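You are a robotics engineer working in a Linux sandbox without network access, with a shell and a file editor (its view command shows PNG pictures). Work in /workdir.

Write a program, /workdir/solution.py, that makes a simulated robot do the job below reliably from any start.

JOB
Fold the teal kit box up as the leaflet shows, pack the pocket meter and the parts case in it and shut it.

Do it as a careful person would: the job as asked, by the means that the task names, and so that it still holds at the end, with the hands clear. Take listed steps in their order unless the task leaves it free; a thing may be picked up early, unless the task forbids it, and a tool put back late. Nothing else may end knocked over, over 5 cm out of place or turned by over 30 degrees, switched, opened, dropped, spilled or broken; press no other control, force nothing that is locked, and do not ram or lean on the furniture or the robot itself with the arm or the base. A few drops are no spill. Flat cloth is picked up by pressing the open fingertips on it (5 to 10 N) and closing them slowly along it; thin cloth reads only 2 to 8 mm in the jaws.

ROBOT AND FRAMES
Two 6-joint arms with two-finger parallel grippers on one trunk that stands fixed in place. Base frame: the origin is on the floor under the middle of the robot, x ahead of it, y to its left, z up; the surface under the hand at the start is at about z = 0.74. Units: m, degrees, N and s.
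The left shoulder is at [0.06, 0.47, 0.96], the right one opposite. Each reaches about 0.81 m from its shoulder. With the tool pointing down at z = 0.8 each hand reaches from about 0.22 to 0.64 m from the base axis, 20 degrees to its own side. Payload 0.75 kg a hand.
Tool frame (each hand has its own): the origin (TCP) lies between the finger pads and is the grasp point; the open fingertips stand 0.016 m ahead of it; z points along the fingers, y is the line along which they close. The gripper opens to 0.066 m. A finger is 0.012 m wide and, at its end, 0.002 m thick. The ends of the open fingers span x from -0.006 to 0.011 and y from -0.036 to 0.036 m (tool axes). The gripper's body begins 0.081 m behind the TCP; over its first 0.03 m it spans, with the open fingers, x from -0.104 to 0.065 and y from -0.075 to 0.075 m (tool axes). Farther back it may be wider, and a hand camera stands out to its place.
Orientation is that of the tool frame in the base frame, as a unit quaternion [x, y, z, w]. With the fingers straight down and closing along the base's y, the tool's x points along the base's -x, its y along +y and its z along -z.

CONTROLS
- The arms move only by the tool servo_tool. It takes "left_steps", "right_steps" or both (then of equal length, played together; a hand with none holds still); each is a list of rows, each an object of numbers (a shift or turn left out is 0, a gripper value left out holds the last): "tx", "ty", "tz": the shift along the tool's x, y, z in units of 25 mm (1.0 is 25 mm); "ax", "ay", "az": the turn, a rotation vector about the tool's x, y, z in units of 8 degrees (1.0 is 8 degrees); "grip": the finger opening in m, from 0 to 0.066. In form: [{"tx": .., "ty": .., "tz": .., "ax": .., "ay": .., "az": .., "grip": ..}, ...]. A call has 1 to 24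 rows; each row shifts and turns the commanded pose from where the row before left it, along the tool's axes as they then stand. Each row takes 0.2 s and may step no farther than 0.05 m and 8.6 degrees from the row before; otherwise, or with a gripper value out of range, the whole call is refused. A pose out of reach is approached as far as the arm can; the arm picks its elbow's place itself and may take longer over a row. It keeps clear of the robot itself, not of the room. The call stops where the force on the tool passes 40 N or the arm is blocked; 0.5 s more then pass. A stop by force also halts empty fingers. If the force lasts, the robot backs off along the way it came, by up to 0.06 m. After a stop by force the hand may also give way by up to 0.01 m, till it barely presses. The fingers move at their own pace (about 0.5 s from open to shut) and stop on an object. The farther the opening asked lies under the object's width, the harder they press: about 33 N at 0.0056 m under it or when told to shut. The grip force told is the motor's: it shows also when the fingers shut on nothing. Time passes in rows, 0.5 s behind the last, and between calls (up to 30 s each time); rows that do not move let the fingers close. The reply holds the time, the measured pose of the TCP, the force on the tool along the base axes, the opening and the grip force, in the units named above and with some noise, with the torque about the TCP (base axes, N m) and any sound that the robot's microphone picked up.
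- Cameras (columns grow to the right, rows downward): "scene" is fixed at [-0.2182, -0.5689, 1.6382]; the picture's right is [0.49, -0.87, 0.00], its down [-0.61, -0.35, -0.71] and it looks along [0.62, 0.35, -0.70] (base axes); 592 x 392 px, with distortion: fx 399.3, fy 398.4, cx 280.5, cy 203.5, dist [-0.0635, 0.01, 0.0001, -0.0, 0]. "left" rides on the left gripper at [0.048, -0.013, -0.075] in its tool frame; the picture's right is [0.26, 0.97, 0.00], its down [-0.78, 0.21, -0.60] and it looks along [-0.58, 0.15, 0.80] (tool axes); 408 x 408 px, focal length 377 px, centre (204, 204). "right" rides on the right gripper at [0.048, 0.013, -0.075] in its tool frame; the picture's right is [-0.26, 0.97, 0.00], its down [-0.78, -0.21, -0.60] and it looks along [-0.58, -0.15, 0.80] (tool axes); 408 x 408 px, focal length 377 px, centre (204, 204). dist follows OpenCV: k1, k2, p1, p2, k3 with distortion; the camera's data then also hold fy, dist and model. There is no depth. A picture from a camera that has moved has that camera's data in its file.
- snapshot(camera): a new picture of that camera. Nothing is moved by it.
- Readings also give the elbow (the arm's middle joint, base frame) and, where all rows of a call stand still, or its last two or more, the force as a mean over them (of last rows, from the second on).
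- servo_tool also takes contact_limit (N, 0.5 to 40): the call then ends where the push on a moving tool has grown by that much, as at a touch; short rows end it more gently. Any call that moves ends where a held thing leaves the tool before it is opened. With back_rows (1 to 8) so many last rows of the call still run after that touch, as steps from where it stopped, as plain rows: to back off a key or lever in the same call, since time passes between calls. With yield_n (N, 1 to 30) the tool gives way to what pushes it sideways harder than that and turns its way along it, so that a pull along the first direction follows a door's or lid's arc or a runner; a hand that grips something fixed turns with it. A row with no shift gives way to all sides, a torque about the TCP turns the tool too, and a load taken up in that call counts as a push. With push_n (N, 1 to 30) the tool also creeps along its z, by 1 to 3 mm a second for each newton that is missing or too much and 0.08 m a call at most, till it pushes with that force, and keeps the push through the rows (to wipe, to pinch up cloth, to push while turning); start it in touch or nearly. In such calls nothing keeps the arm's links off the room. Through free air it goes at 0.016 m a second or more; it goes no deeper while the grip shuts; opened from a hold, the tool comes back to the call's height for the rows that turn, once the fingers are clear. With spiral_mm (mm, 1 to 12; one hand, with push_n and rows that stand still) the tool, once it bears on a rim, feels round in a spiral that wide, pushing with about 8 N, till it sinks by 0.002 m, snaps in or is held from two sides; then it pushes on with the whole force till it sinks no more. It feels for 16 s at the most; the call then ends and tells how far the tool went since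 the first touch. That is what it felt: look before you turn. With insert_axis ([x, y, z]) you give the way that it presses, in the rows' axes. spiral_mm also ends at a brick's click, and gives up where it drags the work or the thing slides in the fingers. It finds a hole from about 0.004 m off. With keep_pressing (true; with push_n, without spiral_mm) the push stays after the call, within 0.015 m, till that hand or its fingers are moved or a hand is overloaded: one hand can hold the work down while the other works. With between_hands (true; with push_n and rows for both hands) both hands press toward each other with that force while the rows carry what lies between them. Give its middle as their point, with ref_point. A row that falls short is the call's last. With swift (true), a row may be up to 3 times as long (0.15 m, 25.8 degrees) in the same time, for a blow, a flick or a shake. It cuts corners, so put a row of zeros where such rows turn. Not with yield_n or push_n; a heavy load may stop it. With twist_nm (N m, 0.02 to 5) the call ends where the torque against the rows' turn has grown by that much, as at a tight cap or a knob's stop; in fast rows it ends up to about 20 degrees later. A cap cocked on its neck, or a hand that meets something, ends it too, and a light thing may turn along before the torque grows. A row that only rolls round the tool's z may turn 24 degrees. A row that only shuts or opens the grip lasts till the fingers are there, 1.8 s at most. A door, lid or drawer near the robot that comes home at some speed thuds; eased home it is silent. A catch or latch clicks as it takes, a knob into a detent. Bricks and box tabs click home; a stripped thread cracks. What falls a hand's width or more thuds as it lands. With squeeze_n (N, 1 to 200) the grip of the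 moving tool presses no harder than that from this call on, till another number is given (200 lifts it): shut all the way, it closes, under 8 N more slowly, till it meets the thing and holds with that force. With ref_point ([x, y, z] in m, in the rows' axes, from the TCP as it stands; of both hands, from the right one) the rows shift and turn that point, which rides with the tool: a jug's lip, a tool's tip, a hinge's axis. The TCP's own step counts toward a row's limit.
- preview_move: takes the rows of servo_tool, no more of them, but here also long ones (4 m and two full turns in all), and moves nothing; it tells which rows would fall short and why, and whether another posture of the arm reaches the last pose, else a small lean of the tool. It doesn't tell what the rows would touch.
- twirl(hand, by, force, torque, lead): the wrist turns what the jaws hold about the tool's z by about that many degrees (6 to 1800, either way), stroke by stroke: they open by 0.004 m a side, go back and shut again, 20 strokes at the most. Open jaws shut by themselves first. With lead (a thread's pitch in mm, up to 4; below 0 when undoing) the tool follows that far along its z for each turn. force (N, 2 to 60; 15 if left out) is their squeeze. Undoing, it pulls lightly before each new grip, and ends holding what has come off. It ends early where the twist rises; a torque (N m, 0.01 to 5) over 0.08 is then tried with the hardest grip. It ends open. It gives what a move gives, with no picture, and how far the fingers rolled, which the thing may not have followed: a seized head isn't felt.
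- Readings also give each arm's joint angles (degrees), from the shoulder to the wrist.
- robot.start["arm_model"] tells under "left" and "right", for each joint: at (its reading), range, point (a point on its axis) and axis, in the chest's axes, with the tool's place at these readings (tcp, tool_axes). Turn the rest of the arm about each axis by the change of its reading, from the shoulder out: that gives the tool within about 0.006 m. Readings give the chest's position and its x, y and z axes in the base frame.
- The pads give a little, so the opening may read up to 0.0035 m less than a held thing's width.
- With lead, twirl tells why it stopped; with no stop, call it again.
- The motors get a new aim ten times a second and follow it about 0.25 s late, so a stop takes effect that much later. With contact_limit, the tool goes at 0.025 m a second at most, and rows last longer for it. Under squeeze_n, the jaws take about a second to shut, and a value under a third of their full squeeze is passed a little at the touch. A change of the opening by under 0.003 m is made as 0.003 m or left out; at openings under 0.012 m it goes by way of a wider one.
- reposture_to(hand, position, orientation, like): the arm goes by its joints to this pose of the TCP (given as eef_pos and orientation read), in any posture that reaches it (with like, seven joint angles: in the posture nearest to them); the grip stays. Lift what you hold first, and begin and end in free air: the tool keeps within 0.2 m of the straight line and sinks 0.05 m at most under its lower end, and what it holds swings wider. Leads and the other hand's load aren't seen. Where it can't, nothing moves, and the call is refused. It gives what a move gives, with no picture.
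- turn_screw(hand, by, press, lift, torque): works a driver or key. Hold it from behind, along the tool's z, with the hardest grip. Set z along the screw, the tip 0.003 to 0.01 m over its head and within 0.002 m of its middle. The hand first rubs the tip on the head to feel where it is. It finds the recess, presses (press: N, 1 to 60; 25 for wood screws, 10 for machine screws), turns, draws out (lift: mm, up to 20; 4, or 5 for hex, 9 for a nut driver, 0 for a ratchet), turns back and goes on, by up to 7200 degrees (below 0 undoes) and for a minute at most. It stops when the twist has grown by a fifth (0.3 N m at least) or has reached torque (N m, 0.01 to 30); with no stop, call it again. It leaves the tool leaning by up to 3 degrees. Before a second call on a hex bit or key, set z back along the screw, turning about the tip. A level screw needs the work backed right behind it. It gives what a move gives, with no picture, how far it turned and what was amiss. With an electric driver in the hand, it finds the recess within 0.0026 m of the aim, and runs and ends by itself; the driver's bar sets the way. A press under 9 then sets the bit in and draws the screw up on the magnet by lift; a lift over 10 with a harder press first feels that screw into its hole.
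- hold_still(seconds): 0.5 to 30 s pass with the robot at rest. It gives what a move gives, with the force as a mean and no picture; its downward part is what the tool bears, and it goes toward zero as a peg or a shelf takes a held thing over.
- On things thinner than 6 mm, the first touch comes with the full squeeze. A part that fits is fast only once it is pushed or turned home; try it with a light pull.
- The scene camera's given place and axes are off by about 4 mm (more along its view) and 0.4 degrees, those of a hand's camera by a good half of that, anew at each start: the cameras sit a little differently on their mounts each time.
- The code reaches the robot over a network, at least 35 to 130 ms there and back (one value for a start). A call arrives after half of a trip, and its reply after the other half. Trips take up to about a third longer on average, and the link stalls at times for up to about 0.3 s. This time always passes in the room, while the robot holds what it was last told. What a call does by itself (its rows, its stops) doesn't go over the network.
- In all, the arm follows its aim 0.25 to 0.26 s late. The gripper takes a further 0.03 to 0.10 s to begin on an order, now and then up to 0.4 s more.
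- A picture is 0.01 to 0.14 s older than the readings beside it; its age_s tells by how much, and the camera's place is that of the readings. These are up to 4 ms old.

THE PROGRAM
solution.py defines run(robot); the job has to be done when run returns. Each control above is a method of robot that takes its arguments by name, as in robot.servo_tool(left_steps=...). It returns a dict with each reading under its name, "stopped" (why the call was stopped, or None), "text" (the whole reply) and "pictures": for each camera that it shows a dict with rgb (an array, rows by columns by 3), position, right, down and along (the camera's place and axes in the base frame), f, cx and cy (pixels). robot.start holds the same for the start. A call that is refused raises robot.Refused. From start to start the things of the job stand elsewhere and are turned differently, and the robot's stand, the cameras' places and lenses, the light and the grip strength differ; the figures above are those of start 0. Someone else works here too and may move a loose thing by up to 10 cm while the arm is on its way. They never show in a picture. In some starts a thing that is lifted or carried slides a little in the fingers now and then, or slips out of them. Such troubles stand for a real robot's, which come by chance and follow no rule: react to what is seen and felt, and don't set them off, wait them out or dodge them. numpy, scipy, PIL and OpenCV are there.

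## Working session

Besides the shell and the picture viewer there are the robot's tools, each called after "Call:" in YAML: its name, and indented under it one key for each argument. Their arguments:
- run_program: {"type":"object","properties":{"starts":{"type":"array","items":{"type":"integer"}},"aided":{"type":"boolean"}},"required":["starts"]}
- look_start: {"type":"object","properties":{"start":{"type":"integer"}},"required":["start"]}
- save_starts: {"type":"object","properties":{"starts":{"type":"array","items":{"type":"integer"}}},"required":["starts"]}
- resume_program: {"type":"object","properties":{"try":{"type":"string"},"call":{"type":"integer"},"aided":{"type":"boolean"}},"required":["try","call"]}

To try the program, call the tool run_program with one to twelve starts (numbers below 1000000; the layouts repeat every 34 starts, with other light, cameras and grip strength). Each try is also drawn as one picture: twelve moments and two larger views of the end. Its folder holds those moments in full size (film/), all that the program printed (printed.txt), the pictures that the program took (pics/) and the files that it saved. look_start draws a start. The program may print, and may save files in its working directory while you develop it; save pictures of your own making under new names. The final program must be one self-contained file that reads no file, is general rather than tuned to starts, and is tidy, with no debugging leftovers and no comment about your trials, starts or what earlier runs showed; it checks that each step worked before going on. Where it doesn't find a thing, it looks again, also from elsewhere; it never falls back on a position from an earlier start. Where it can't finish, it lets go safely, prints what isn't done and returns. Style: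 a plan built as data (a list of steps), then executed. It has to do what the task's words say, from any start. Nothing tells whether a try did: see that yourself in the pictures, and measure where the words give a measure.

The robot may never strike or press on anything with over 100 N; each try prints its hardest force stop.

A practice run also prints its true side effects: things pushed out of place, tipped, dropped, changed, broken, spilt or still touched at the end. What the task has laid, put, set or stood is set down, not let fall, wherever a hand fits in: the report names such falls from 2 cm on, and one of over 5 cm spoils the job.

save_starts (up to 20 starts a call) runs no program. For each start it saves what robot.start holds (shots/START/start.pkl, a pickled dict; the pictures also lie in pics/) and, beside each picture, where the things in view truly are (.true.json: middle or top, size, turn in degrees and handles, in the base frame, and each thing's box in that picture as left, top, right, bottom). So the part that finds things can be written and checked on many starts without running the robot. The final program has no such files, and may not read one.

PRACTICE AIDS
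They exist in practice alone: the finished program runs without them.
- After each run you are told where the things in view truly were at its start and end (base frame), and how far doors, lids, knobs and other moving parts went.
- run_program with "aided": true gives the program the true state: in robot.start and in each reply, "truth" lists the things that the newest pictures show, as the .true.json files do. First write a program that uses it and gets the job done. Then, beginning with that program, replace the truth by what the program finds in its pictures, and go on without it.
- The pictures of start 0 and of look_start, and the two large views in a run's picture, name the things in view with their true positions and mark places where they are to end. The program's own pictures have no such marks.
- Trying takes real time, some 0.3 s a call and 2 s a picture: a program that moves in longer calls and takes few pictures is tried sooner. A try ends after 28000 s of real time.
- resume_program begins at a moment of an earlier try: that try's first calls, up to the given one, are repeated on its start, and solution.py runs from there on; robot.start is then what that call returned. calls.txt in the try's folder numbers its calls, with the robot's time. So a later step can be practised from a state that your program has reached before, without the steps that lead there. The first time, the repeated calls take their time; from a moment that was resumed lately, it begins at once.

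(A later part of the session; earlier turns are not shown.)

```bash
cd /workdir; for k in 8 11 12; do echo "=== $k"; awk '/^20 #/,/^21 #/' runs/060_start$k/verb.txt | grep -E "roll_front l|stroke_down l|approach/move l|>>|look|withdraw l" | sed -e 's/q \[[^]]*\]//' -e 's/fbe=.*ns/ns/' | cut -c1-190 | sed -n 3,22p; done
```

```text
=== 8
#306 847s approach/move l tip [0.8 124.8 54.0] err [0.8 -0.0 2.5] F [-8 6 7] w42.0  | [0.373 0.017 1.   ] fw=52 wt=50 iw=64 fs=88 ffe=89 ns=87 nfe=91 nbe=90
#308 853s lock_front/roll_front l tip [-3.6 71.2 2.7] err [-3.6 0.2 -1.8] F [12 -18 -8] w34.7  | [0.373 0.016 1.   ] fw=87 wt=59 iw=90 fs=89 ffe=89 ns=89 nfe=89 nbe=90
#309 856s lock_front/roll_front l tip [-7.0 75.8 2.5] err [-7.0 -7.2 -2.0] F [-2 -8 -0] w21.6  | [0.37  0.019 1.   ] fw=90 wt=36 iw=124 fs=89 ffe=90 ns=89 nfe=90 nbe=90
#310 857s roll_front/stroke_down l tip [-5.4 73.3 8.3] err [-5.4 -1.4 -7.7] F [3 -9 -18] w32.1  | [0.371 0.019 0.   ] fw=87 wt=48 iw=102 fs=89 ffe=89 ns=89 nfe=89 nbe=90
#311 861s roll_front/stroke_down l tip [-7.8 77.0 3.2] err [-7.8 -6.5 -0.8] F [-1 -6 -4] w24.4  | [0.37  0.021 1.   ] fw=88 wt=47 iw=111 fs=89 ffe=90 ns=89 nfe=90 nbe=90
#312 862s roll_front/stroke_down l tip [-7.1 77.8 3.2] err [-7.1 -5.7 -0.8] F [-3 -6 -5] w21.3  | [0.37  0.021 1.   ] fw=90 wt=35 iw=125 fs=89 ffe=90 ns=89 nfe=90 nbe=90
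#313 864s roll_front/stroke_down l tip [-5.2 73.8 8.0] err [-5.2 -1.1 -8.0] F [9 -14 -16] w31.8  | [0.371 0.02  1.   ] fw=87 wt=49 iw=99 fs=89 ffe=89 ns=89 nfe=89 nbe=90
#314 868s roll_front/stroke_down l tip [-6.2 77.4 2.7] err [-6.2 -6.1 -1.3] F [2 -9 -2] w24.5  | [0.37  0.021 1.   ] fw=88 wt=47 iw=111 fs=89 ffe=90 ns=89 nfe=90 nbe=90
#315 869s roll_front/stroke_down l tip [-6.3 77.7 2.7] err [-6.3 -5.8 -1.3] F [-3 -7 -7] w23.0  | [0.37  0.021 1.   ] fw=89 wt=42 iw=116 fs=89 ffe=90 ns=89 nfe=90 nbe=90
#316 871s lock_front/roll_front l tip [1.4 57.0 91.0] err [1.4 -1.5 1.0] F [1 0 -9] w65.9  | [0.37 0.02 1.  ] fw=52 wt=47 iw=69 fs=88 ffe=89 ns=87 nfe=87 nbe=90
#317 873s perform/withdraw l tip [0.1 57.2 140.2] err [-1.2 0.0 -0.8] F [-0 -0 -7] w65.9  | [0.37 0.02 1.  ] fw=52 wt=47 iw=69 fs=88 ffe=89 ns=87 nfe=87 nbe=90
   look #322 0.92 pose [376 15] 1.7 err [4.9 -3.1] -1.3 fw=52 wt=58/47 iw=56/68 fs=85 ffe=89 ns=87 nfe=91/87 nbe=91/90
#329 907s approach/move l tip [-0.5 125.3 49.8] err [-0.5 0.5 -1.7] F [-8 5 6] w42.0  | [0.372 0.018 3.   ] fw=51 wt=47 iw=68 fs=84 ffe=89 ns=87 nfe=87 nbe=90
#331 914s lock_front/roll_front l tip [-3.8 71.4 2.5] err [-3.8 0.4 -2.0] F [9 -16 -8] w33.6  | [0.373 0.016 2.   ] fw=87 wt=58 iw=90 fs=88 ffe=89 ns=88 nfe=89 nbe=90
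#332 916s lock_front/roll_front l tip [-4.8 76.2 2.5] err [-4.8 -6.8 -2.0] F [3 -11 -0] w21.4  | [0.372 0.018 2.   ] fw=90 wt=35 iw=125 fs=88 ffe=90 ns=88 nfe=90 nbe=90
#333 917s roll_front/stroke_down l tip [-4.3 76.8 5.2] err [-4.3 2.0 -10.8] F [5 -9 -18] w31.6  | [0.372 0.017 2.   ] fw=88 wt=42 iw=112 fs=88 ffe=89 ns=88 nfe=89 nbe=90
#334 921s roll_front/stroke_down l tip [-6.1 76.9 2.5] err [-6.1 -6.6 -1.5] F [-2 -6 0] w24.1  | [0.371 0.019 3.   ] fw=89 wt=45 iw=114 fs=88 ffe=90 ns=88 nfe=90 nbe=90
#335 922s roll_front/stroke_down l tip [-6.1 77.4 2.4] err [-6.1 -6.1 -1.6] F [3 -11 -0] w22.0  | [0.371 0.019 3.   ] fw=90 wt=39 iw=121 fs=88 ffe=90 ns=88 nfe=90 nbe=90
#336 924s roll_front/stroke_down l tip [-5.1 73.6 7.1] err [-5.1 -0.9 -8.9] F [7 -12 -18] w32.3  | [0.372 0.019 3.   ] fw=87 wt=50 iw=99 fs=89 ffe=89 ns=89 nfe=89 nbe=90
#337 928s roll_front/stroke_down l tip [-6.3 77.4 2.4] err [-6.3 -6.1 -1.6] F [5 -16 1] w24.4  | [0.371 0.02  3.   ] fw=88 wt=47 iw=111 fs=89 ffe=90 ns=89 nfe=90 nbe=90
=== 11
#326 907s approach/move l tip [0.7 125.0 51.8] err [0.7 0.2 0.3] F [-10 7 6] w42.0  | [ 0.372  0.018 -1.   ] fw=51 wt=49 iw=64 fs=87 ffe=90 ns=86 nfe=90 nbe=91
   >> #327 stopped in row 19 (left hand): the force on the tool passed its limit at 40 N (the readings are from after the stop); the commanded pose is now the me
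#327 912s lock_front/roll_front l tip [17.4 66.0 58.0] err [17.4 -5.0 53.5] F [9 -6 5] w36.3  | [ 0.373  0.015 -1.   ] fw=91 wt=49 iw=61 fs=87 ffe=100 ns=86 nfe=100 nbe=91
#328 914s perform/withdraw l tip [18.1 82.1 110.3] err [1.9 4.5 0.3] F [-1 2 -9] w51.5  | [ 0.373  0.015 -1.   ] fw=52 wt=49 iw=61 fs=87 ffe=90 ns=86 nfe=90 nbe=91
   look #335 0.96 pose [370 13] -1.3 err [0.0 -1.3] -0.3 fw=51 wt=58/49 iw=53/61 fs=86/84 ffe=90 ns=87 nfe=91 nbe=91
#342 950s approach/move l tip [-0.8 124.5 51.6] err [-0.8 -0.3 0.0] F [-10 7 6] w42.0  | [ 0.37   0.013 -1.   ] fw=52 wt=49 iw=61 fs=84 ffe=90 ns=85 nfe=90 nbe=90
   >> #343 stopped in row 11 (left hand): the force on the tool passed its limit at 40 N (the readings are from after the stop); the commanded pose is now the me
#343 953s lock_front/roll_front l tip [7.6 70.3 64.8] err [7.6 -0.7 60.3] F [9 -4 0] w36.7  | [ 0.372  0.011 -2.   ] fw=91 wt=46 iw=58 fs=85 ffe=100 ns=85 nfe=102 nbe=90
#344 956s perform/withdraw l tip [2.3 93.9 108.7] err [-4.7 1.8 -1.3] F [-2 1 -9] w51.7  | [ 0.372  0.011 -2.   ] fw=52 wt=46 iw=58 fs=85 ffe=90 ns=85 nfe=90 nbe=90
   look #351 0.95 pose [368 8] -1.3 err [-0.8 -1.8] -0.3 fw=51 wt=52/46 iw=52/58 fs=85 ffe=90 ns=85 nfe=91 nbe=91
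#358 990s approach/move l tip [0.1 125.4 51.1] err [0.1 0.6 -0.4] F [-9 7 6] w41.8  | [ 0.369  0.009 -1.   ] fw=52 wt=46 iw=58 fs=84 ffe=90 ns=85 nfe=90 nbe=90
   >> #359 stopped in row 11 (left hand): the force on the tool passed its limit at 40 N (the readings are from after the stop); the commanded pose is now the me
#359 993s lock_front/roll_front l tip [6.0 69.7 64.6] err [6.0 -1.3 60.1] F [10 -5 -1] w36.1  | [ 0.374  0.005 -2.   ] fw=91 wt=44 iw=55 fs=84 ffe=96 ns=85 nfe=98 nbe=90
#360 995s perform/withdraw l tip [3.7 92.8 110.7] err [-1.9 1.3 0.7] F [-4 1 -8] w51.3  | [ 0.374  0.005 -2.   ] fw=52 wt=44 iw=55 fs=84 ffe=90 ns=85 nfe=90 nbe=90
   look #367 0.90 pose [370 2] -2.5 err [-0.4 -2.2] -0.5 fw=52 wt=47/44 iw=52/55 fs=84 ffe=90 ns=84 nfe=91 nbe=91
#374 1030s approach/move l tip [0.4 126.6 51.4] err [0.4 1.9 -0.1] F [-9 5 5] w42.0  | [ 0.37   0.003 -2.   ] fw=52 wt=44 iw=55 fs=83 ffe=90 ns=85 nfe=90 nbe=90
#376 1037s lock_front/roll_front l tip [-1.6 72.0 4.2] err [-1.6 1.0 -0.3] F [11 -15 -10] w33.7  | [ 0.372  0.001 -2.   ] fw=88 wt=60 iw=88 fs=87 ffe=89 ns=87 nfe=89 nbe=90
#377 1039s lock_front/roll_front l tip [-3.7 76.2 3.1] err [-3.7 -6.8 -1.4] F [-1 -6 -1] w23.1  | [ 0.37   0.003 -2.   ] fw=90 wt=40 iw=118 fs=87 ffe=90 ns=87 nfe=90 nbe=90
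#378 1041s roll_front/stroke_down l tip [-2.9 72.3 11.0] err [-2.9 -1.7 -5.0] F [3 -5 -17] w33.0  | [ 0.37   0.004 -2.   ] fw=87 wt=50 iw=96 fs=87 ffe=89 ns=87 nfe=89 nbe=90
#379 1045s roll_front/stroke_down l tip [-4.6 76.9 3.2] err [-4.6 -6.6 -0.8] F [10 -17 2] w25.3  | [ 0.369  0.005 -1.   ] fw=89 wt=50 iw=107 fs=87 ffe=90 ns=87 nfe=90 nbe=90
=== 12
#277 816s approach/move l tip [-1.5 124.0 52.5] err [-1.5 -0.8 1.0] F [-9 6 6] w41.9  | [ 0.373  0.018 -2.   ] fw=51 wt=49 iw=64 fs=88 ffe=90 ns=88 nfe=90 nbe=91
   >> #278 stopped in row 18 (left hand): the force on the tool passed its limit at 40 N (the readings are from after the stop); the commanded pose is now the me
#278 820s lock_front/roll_front l tip [15.8 65.3 59.7] err [15.8 -5.7 55.2] F [9 -4 6] w38.0  | [ 0.374  0.016 -2.   ] fw=91 wt=49 iw=62 fs=87 ffe=102 ns=88 nfe=102 nbe=91
#279 823s perform/withdraw l tip [15.4 81.5 110.9] err [0.7 1.9 0.9] F [-3 2 -9] w53.1  | [ 0.374  0.016 -2.   ] fw=52 wt=49 iw=62 fs=87 ffe=90 ns=88 nfe=90 nbe=91
   look #286 0.96 pose [372 12] -2.3 err [4.0 -1.7] -0.3 fw=51 wt=60/49 iw=52/62 fs=87/84 ffe=90 ns=89/86 nfe=90 nbe=92/87
#293 860s approach/move l tip [1.2 125.0 52.3] err [1.2 0.3 0.8] F [-9 7 6] w41.9  | [ 0.368  0.014 -2.   ] fw=51 wt=49 iw=62 fs=84 ffe=90 ns=86 nfe=90 nbe=87
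   >> #294 stopped in row 12 (left hand): the force on the tool passed its limit at 40 N (the readings are from after the stop); the commanded pose is now the me
#294 863s lock_front/roll_front l tip [19.2 69.3 67.5] err [19.2 -1.7 63.0] F [10 -4 1] w45.2  | [ 0.369  0.012 -3.   ] fw=91 wt=47 iw=57 fs=85 ffe=99 ns=86 nfe=102 nbe=87
#295 865s perform/withdraw l tip [13.8 94.2 103.9] err [-3.9 3.0 -6.1] F [-3 -0 -8] w60.1  | [ 0.367 -0.013 -3.   ] fw=52 wt=51 iw=57 fs=85 ffe=90 ns=86 nfe=90 nbe=87
   look #303 0.81 pose [364 -18] -3.0 err [2.8 -2.7] -0.0 fw=50 wt=53/51 iw=56 fs=86? ffe=90 ns=87 nfe=90 nbe=92/87
#310 912s approach/move l tip [-0.0 125.1 52.4] err [-0.0 0.3 0.9] F [-9 7 6] w41.9  | [ 0.362 -0.015 -3.   ] fw=51 wt=51 iw=57 fs=85 ffe=90 ns=86 nfe=90 nbe=87
   >> #311 stopped in row 11 (left hand): the force on the tool passed its limit at 40 N (the readings are from after the stop); the commanded pose is now the me
#311 915s lock_front/roll_front l tip [4.1 71.3 64.3] err [4.1 0.3 59.8] F [6 -4 1] w37.0  | [ 0.366 -0.019 -4.   ] fw=91 wt=50 iw=57 fs=85 ffe=97 ns=85 nfe=99 nbe=87
#312 918s perform/withdraw l tip [0.0 93.9 108.5] err [-4.0 0.9 -1.5] F [-3 1 -9] w52.5  | [ 0.366 -0.019 -4.   ] fw=52 wt=50 iw=57 fs=85 ffe=90 ns=85 nfe=90 nbe=87
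   look #319 0.94 pose [364 -22] -3.7 err [2.3 -1.8] 0.3 fw=51 wt=53/50 iw=55/57 fs=85? ffe=90 ns=85 nfe=90 nbe=92/87
#326 953s approach/move l tip [0.2 124.1 51.9] err [0.2 -0.7 0.3] F [-11 7 6] w41.9  | [ 0.362 -0.02  -4.   ] fw=52 wt=50 iw=57 fs=83 ffe=90 ns=85 nfe=90 nbe=87
#328 960s lock_front/roll_front l tip [-0.9 71.1 4.4] err [-0.9 0.1 -0.1] F [14 -19 -8] w32.7  | [ 0.363 -0.022 -4.   ] fw=88 wt=59 iw=88 fs=87 ffe=89 ns=87 nfe=89 nbe=87
#329 962s lock_front/roll_front l tip [-4.5 76.4 2.3] err [-4.5 -6.6 -2.2] F [13 -22 -1] w23.4  | [ 0.361 -0.021 -3.   ] fw=90 wt=41 iw=117 fs=87 ffe=90 ns=87 nfe=90 nbe=87
#330 964s roll_front/stroke_down l tip [-3.9 71.6 11.3] err [-3.9 -2.2 -4.7] F [1 -6 -16] w34.3  | [ 0.361 -0.02  -3.   ] fw=87 wt=50 iw=94 fs=87 ffe=89 ns=87 nfe=89 nbe=87
#331 968s roll_front/stroke_down l tip [-5.1 76.5 2.4] err [-5.1 -7.0 -1.6] F [-5 -1 -4] w25.4  | [ 0.36  -0.019 -3.   ] fw=89 wt=50 iw=106 fs=88 ffe=90 ns=88 nfe=90 nbe=87
```

```bash
cd /workdir; grep -n -A38 "def roll" dev/prim.py | head -90; ls runs | tail -50 | tr '\n' ' '; cat dev/hook.py
```

```text
030_start0 031_start0 032_start0 033_start0 034_start0 035_start0 036_start0 037_start0 038_start0 039_start0 040_start0 041_start0 042_start0 043_start0 044_start0 045_start0 046_start0 047_start0 048_start0 049_start0 050_start0 051_start0 052_start0 053_start0 054_start0 054_start1 054_start9 055_start0 055_start1 055_start9 056_start0 056_start2 056_start3 056_start4 057_start3 057_start4 057_start5 057_start6 057_start7 057_start8 058_start5 059_start5 060_start10 060_start11 060_start12 060_start13 060_start14 060_start5 060_start8 060_start9 def stroke_down(bot, section):
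    for c in ('scene','left','right'): bot.robot.snapshot(camera=c)
    say('gap', gap(bot.arms['left'].hull(), bot.arms['right'].hull()))
    raise Done
```

```bash
cd /workdir; echo == 9; awk '/^21 #/,0' runs/060_start9/verb.txt | sed -e 's/q \[[^]]*\]//' -e 's/fw=.. wt=.. iw=.. //' -e 's/fs=.*nbe=..//' | grep -v "/fly" | cut -c1-170 | head -40; echo == 10;  awk '/^21 #/,0' runs/060_start10/verb.txt | sed -e 's/q \[[^]]*\]//' -e 's/fw=.. wt=[0-9/]* iw=.. //' -e 's/fs=.*nbe=[0-9/?]*//' | grep -v "/fly" | cut -c1-170 | head -70
```

```text
== 9
21 #313 864s prise up the lid
   look #316 0.96 pose [369 20] -1.3 err [2.1 3.2] 0.7 fw=90 wt=92/89 iw=90 ?
#319 882s press_on/move l tip [-0.2 24.2 9.9] err [-0.2 1.1 -2.1] F [-6 8 5] w65.5  | [ 0.367  0.017 -2.   ] 
#320 884s pin/press_on l tip [1.1 22.5 3.9] err [1.1 -0.6 1.9] F [5 -6 16] w65.9  | [ 0.367  0.017 -2.   ] 
   look #322 0.97 pose [369 20] -1.2 err [1.7 2.3] 0.8 fw=90 wt=92/89 iw=90 /91
   act #322
#324 892s approach/move r tip [-2.7 -322.9 6.5] err [-2.7 -1.5 -2.5] F [-1 -1 7] w51.1  | [ 0.367  0.018 -2.   ] 
#325 894s prise_lid/prise r tip [-1.3 -323.2 6.2] err [-1.3 -1.8 5.3] F [-9 -9 32] w50.0  | [ 0.366  0.019 -2.   ] 
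#325 894s prise_lid/prise l tip [0.7 23.8 3.9] err [0.3 0.9 1.9] F [0 -1 7] w65.9  | [ 0.366  0.019 -2.   ] 
#326 896s prise_lid/prise r tip [0.6 -310.4 6.2] err [0.6 2.1 0.5] F [6 -5 2] w50.0  | [ 0.366  0.019 -2.   ] 
#326 896s prise_lid/prise l tip [0.5 23.9 4.1] err [0.1 0.9 2.1] F [4 1 10] w65.5  | [ 0.366  0.019 -2.   ] 
#327 900s prise_lid/prise r tip [-0.9 -233.5 181.8] err [-1.5 3.9 -0.5] F [-10 -8 -3] w49.0  | [ 0.367  0.019 -1.   ] lid=3 
#327 900s prise_lid/prise l tip [0.7 24.3 4.2] err [0.3 1.4 2.2] F [3 -2 11] w65.9  | [ 0.367  0.019 -1.   ] lid=3 
#328 901s prise_lid/prise r tip [-1.7 -323.7 182.5] err [-1.7 0.7 0.0] F [12 6 -2] w49.0  | [ 0.367  0.019 -1.   ] lid=3 
#328 901s prise_lid/prise l tip [0.9 24.5 4.3] err [0.5 1.5 2.3] F [2 -2 10] w65.5  | [ 0.367  0.019 -1.   ] lid=3 
   look #330 0.96 pose [367 22] -0.6 err [0.4 2.7] 0.4 fw=90 wt=92/89 iw=90 lid=2 /90
22 #330 904s raise the lid
   look #332 0.99 pose [368 22] -0.8 err [1.4 2.7] 0.2 fw=90 wt=92/89 iw=90 lid=2 fl=3/1 /90
   act #332
#334 915s approach/move r tip [1.0 -337.8 22.8] err [1.0 0.5 1.1] F [-8 -0 7] w38.9  | [ 0.367  0.019 -1.   ] lid=3 
#335 920s raise_lid/bend r tip [-0.2 -286.0 108.0] err [-0.2 2.6 2.8] F [5 -1 -11] w38.9  | [ 0.367  0.02  -1.   ] bw=10 lid=16 
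#336 921s raise_lid/bend r tip [-0.7 -295.0 91.3] err [-0.7 2.2 4.7] F [-4 1 4] w22.0  | [ 0.367  0.02  -1.   ] bw=9 lid=14 
   !! raise the lid: the fingers have missed the flap
#337 924s perform/withdraw r tip [-3.6 -320.6 123.8] err [-2.8 2.2 1.3] F [9 1 -11] w37.1  | [ 0.367  0.02  -1.   ] lid=2 
#338 927s perform/withdraw l tip [2.1 28.3 112.2] err [0.9 -1.4 2.2] F [-0 1 -9] w65.5  | [ 0.367  0.02  -1.   ] lid=2 
   look #341 0.98 pose [368 22] -0.8 err [1.0 2.3] 0.2 fw=90 wt=92/89 iw=90 ?
#344 946s press_on/move l tip [-0.8 25.0 10.9] err [-0.8 1.9 -1.1] F [-6 8 6] w65.5  | [ 0.367  0.02  -1.   ] lid=2 
#345 948s pin/press_on l tip [1.1 21.8 4.1] err [1.1 -1.3 2.1] F [5 -6 18] w65.5  | [ 0.367  0.019 -1.   ] lid=2 
   look #347 0.97 pose [369 22] -0.9 err [2.0 3.2] 0.1 fw=90 wt=92/89 iw=90 fl=3/1 /90
   act #347
#349 960s approach/move r tip [-1.0 -337.9 19.1] err [-1.0 0.4 -0.5] F [-8 -0 7] w39.2  | [ 0.367  0.02  -1.   ] lid=2 
#350 965s raise_lid/bend r tip [-1.7 -288.6 105.2] err [-1.7 -0.0 0.1] F [10 -0 -10] w39.2  | [ 0.366  0.02  -1.   ] bw=10 lid=15 
#351 966s raise_lid/bend r tip [-1.4 -296.2 89.5] err [-1.4 0.9 2.9] F [-9 1 6] w19.4  | [ 0.366  0.021 -1.   ] bw=8 lid=14 
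   !! raise the lid: the fingers have missed the flap
#352 969s perform/withdraw r tip [-4.0 -323.0 120.5] err [-2.6 1.0 -0.4] F [8 1 -10] w34.6  | [ 0.366  0.021 -1.   ] lid=2 
#353 972s perform/withdraw l tip [0.5 27.1 112.7] err [1.4 -2.5 2.7] F [-0 0 -9] w65.5  | [ 0.366  0.021 -1.   ] lid=2 
   look #356 0.98 pose [368 23] -0.9 err [2.4 2.1] 0.1 fw=90 wt=92/89 iw=90 lid=3 ?
#359 992s press_on/move l tip [-1.4 23.4 11.3] err [-1.4 0.3 -0.7] F [-4 5 5] w65.5  | [ 0.366  0.021 -1.   ] lid=2 
#360 994s pin/press_on l tip [0.8 21.7 4.0] err [0.8 -1.4 2.0] F [1 -0 17] w65.5  | [ 0.366  0.021 -1.   ] lid=2 
   look #362 0.97 pose [368 24] -0.9 err [2.2 3.2] 0.1 fw=90 wt=92/89 iw=90 fl=4/1 
== 10
21 #288 850s prise up the lid
   look #291 0.97 pose [371 18] -1.9 err [-2.6 -2.2] 0.1 
#294 868s press_on/move l tip [1.0 24.9 13.3] err [1.0 1.8 1.3] F [3 -4 4] w65.7  | [ 0.374  0.02  -2.   ] 
#295 870s pin/press_on l tip [0.8 24.8 3.2] err [0.8 1.7 1.2] F [-12 12 18] w65.4  | [ 0.375  0.02  -2.   ] 
   look #297 0.97 pose [371 17] -1.9 err [-3.7 -2.6] 0.1 
   act #297
#299 878s approach/move r tip [1.1 -324.2 8.7] err [1.1 -2.8 -0.2] F [4 1 6] w49.6  | [ 0.375  0.02  -2.   ] 
#300 880s prise_lid/prise r tip [-0.9 -322.5 4.2] err [-0.9 -1.1 3.3] F [-7 -7 24] w49.9  | [ 0.375  0.02  -2.   ] 
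#300 880s prise_lid/prise l tip [1.0 25.2 3.1] err [0.9 1.6 1.1] F [2 -4 9] w65.4  | [ 0.375  0.02  -2.   ] 
#301 882s prise_lid/prise r tip [0.4 -312.2 4.9] err [0.4 0.2 1.2] F [1 -9 4] w50.8  | [ 0.375  0.019 -2.   ] 
#301 882s prise_lid/prise l tip [1.2 24.6 3.3] err [1.1 1.1 1.3] F [3 -0 11] w65.4  | [ 0.375  0.019 -2.   ] 
#302 885s prise_lid/prise r tip [-2.4 -234.7 181.1] err [-2.8 4.6 0.2] F [-11 -10 -5] w49.6  | [ 0.375  0.02  -2.   ] lid=2 
#302 885s prise_lid/prise l tip [1.3 24.8 3.3] err [1.2 1.3 1.3] F [1 0 13] w65.4  | [ 0.375  0.02  -2.   ] lid=2 
#303 887s prise_lid/prise r tip [-3.8 -323.0 182.9] err [-3.8 1.4 0.4] F [13 8 -2] w49.6  | [ 0.375  0.02  -2.   ] lid=2 
#303 887s prise_lid/prise l tip [1.3 24.8 3.3] err [1.2 1.3 1.3] F [5 -6 12] w65.4  | [ 0.375  0.02  -2.   ] lid=2 
   look #305 0.97 pose [372 17] -1.7 err [-2.8 -3.4] 0.3 
22 #305 889s raise the lid
   look #307 0.98 pose [373 17] -1.8 err [-2.2 -3.1] 0.2 lid=3 fl=-7/1 
   act #307
#309 901s approach/move r tip [2.6 -338.2 16.8] err [2.6 0.1 0.7] F [-10 -3 7] w39.7  | [ 0.375  0.02  -2.   ] lid=2 
#310 906s raise_lid/bend r tip [-3.0 -289.5 104.4] err [-3.0 -1.0 -0.7] F [3 -1 -11] w39.7  | [ 0.375  0.02  -2.   ] bw=10 lid=15 
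#311 907s raise_lid/bend r tip [-2.5 -297.4 89.4] err [-2.5 -0.3 2.8] F [-12 2 5] w1.9  | [ 0.375  0.02  -2.   ] bw=10 lid=15 fl=-4 
#312 911s raise_lid/bend r tip [-0.2 -84.3 232.2] err [-0.2 -1.7 3.6] F [-11 -20 -6] w1.9  | [ 0.376  0.02  -1.   ] bw=74 lid=20 fl=-3 
#314 925s raise_lid/bend r tip [-0.1 -254.3 229.4] err [-0.1 2.1 2.5] F [-1 2 -10] w29.8  | [ 0.376  0.02  -1.   ] bw=32 lid=8 
   look #316 0.93 pose [373 18] -1.4 err [-3.1 -1.8] -0.4 bw=32 lid=9 
23 #316 927s fold in the far wing
   act #316
#318 936s approach/move r tip [108.4 -225.7 107.2] err [-3.6 -2.2 -2.9] F [6 -0 5] w49.9  | [ 0.376  0.02  -1.   ] lid=8 
#319 938s fold_wing/bend r tip [108.3 -223.4 109.3] err [-3.7 0.1 -0.8] F [-11 -2 -4] w1.9  | [ 0.376  0.02  -1.   ] lid=9 
#320 943s fold_wing/bend r tip [60.2 -216.0 120.4] err [4.7 -1.7 -0.3] F [17 5 -8] w3.1  | [ 0.375  0.02  -1.   ] lid=-4 fl=-16 
#322 963s fold_wing/bend r tip [76.6 -230.2 182.3] err [-1.1 0.7 1.7] F [-1 0 -9] w29.8  | [ 0.375  0.02  -1.   ] bw=32 fl=-5 
   look #324 0.97 pose [372 19] -1.1 err [-3.1 -1.5] -0.1 bw=31 fl=-7/-5 
24 #324 965s fold in the near wing
   act #324
   >> #325 right hand out of reach, approached as far as the arm can: row 21 (row 21: the arm would meet the robot's body; short by 0.008 m and 2.0 degrees)
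#326 974s approach/move r tip [-100.3 -228.1 99.5] err [11.7 9.3 8.9] F [-4 -5 11] w49.9  | [ 0.375  0.02  -1.   ] lid=-2 fl=-5 
#327 976s fold_wing/bend r tip [-103.5 -231.0 94.0] err [8.5 6.4 3.4] F [4 6 -4] w1.9  | [ 0.374  0.019 -1.   ] lid=-5 fl=-5 
#328 981s fold_wing/bend r tip [-58.3 -227.5 98.7] err [-2.8 3.2 -3.4] F [-15 -5 -0] w5.0  | [0.377 0.019 1.   ] lid=-35 fl=-12 
#330 1001s fold_wing/bend r tip [-72.4 -252.9 157.1] err [5.3 5.2 -0.8] F [-2 2 -11] w29.8  | [0.378 0.02  0.   ] bw=28 fl=-5 
   look #332 0.97 pose [376 19] -0.3 err [-2.2 -1.1] -0.3 bw=28 lid=-19/-21 fl=-11/-5 
   act #332
#334 1009s approach/move r tip [-83.1 -247.1 77.8] err [2.8 3.2 5.5] F [-7 -4 8] w49.9  | [0.378 0.02  0.   ] lid=-21 fl=-5 
#335 1010s fold_wing/bend r tip [-84.1 -247.4 75.5] err [1.8 2.9 3.2] F [1 -3 7] w1.9  | [0.379 0.021 0.   ] lid=-21 fl=-5 
#336 1013s fold_wing/bend r tip [-54.5 -249.0 57.6] err [-0.2 4.0 3.4] F [-11 1 5] w2.8  | [ 0.378  0.02  -1.   ] lid=-27 fl=-20 
#338 1033s fold_wing/bend r tip [-78.5 -294.1 95.8] err [-0.8 4.6 -2.7] F [8 2 -12] w29.8  | [0.378 0.02  0.   ] bw=24 fl=-9 
   look #340 0.98 pose [375 18] -0.5 err [-3.2 -1.9] -0.5 bw=23 lid=-17? fl=-16/-9 
25 #340 1035s fold in the flap
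   act #340
   >> #341 stopped in row 19 (right hand): the force on the tool passed its limit at 47 N (the readings are from after the stop); the commanded pose is now the m
   !! fold in the flap: the move was stopped: stopped in row 19 (right hand): the force on the tool passed its limit at 47 N (the readin
#342 1045s perform/withdraw r tip [19.9 -369.8 101.2] err [-0.6 3.3 -8.8] F [11 -3 -14] w64.8  | [0.378 0.02  0.   ] bw=24 fl=-9 
#343 1049s perform/withdraw l tip [5.9 26.5 126.4] err [5.9 -4.7 16.4] F [-0 3 -9] w65.7  | [0.378 0.02  0.   ] lid=-19 fl=-9 
   look #347 0.99 pose [376 17] -0.6 err [-2.0 -2.6] -0.6 bw=23 lid=-17/-19 fl=-13/-9 
#350 1068s press_on/move l tip [4.3 20.3 19.7] err [4.3 -2.8 7.7] F [2 -3 5] w65.7  | [0.378 0.02  0.   ] bw=24 fl=-9 
#351 1070s pin/press_on l tip [2.3 22.9 3.3] err [2.3 -0.2 1.3] F [-6 7 13] w65.7  | [0.378 0.02  0.   ] bw=24 fl=-9 
   look #353 0.99 pose [374 19] -0.5 err [-2.7 -1.3] -0.5 bw=23 lid=-17/-19 fl=-15/-9 
   act #353
   >> #354 stopped in row 18 (right hand): the force on the tool passed its limit at 57 N (the readings are from after the stop); the commanded pose is now the m
   !! fold in the flap: the move was stopped: stopped in row 18 (right hand): the force on the tool passed its limit at 57 N (the readin
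#355 1083s perform/withdraw r tip [17.3 -379.3 104.1] err [-0.0 1.4 -5.9] F [11 -1 -13] w64.8  | [0.378 0.02  0.   ] bw=24 fl=-9 
#356 1087s perform/withdraw l tip [11.1 24.2 127.6] err [7.4 -4.0 17.6] F [-2 1 -9] w65.7  | [0.378 0.02  0.   ] bw=24 fl=-9 
   look #360 0.99 pose [375 18] -0.6 err [-2.9 -2.4] -0.6 bw=22/24 lid=-17/-20 fl=-14/-9 
#363 1106s press_on/move l tip [1.0 20.5 18.4] err [1.0 -2.6 6.4] F [1 -1 4] w65.7  | [0.378 0.02  0.   ] bw=24 fl=-9 
#364 1108s pin/press_on l tip [2.7 22.5 3.2] err [2.7 -0.6 1.1] F [8 -9 15] w65.7  | [0.378 0.02  0.   ] bw=24 fl=-9 
   look #366 0.99 pose [374 19] -0.5 err [-3.6 -1.5] -0.5 bw=23 lid=-18/-20 fl=-15/-9 
   act #366
   >> #367 stopped in row 18 (right hand): the force on the tool passed its limit at 46 N (the readings are from after the stop); the commanded pose is now the m
   !! fold in the flap: the move was stopped: stopped in row 18 (right hand): the force on the tool passed its limit at 46 N (the readin
#368 1122s perform/withdraw r tip [15.2 -378.5 107.0] err [-1.1 2.3 -3.0] F [11 -2 -13] w64.8  | [0.377 0.021 0.   ] bw=24 lid=-20 fl=-9 
#369 1126s perform/withdraw l tip [9.9 23.0 127.8] err [7.5 -5.8 17.8] F [-1 1 -9] w65.7  | [0.377 0.021 0.   ] bw=24 lid=-20 fl=-9 
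```

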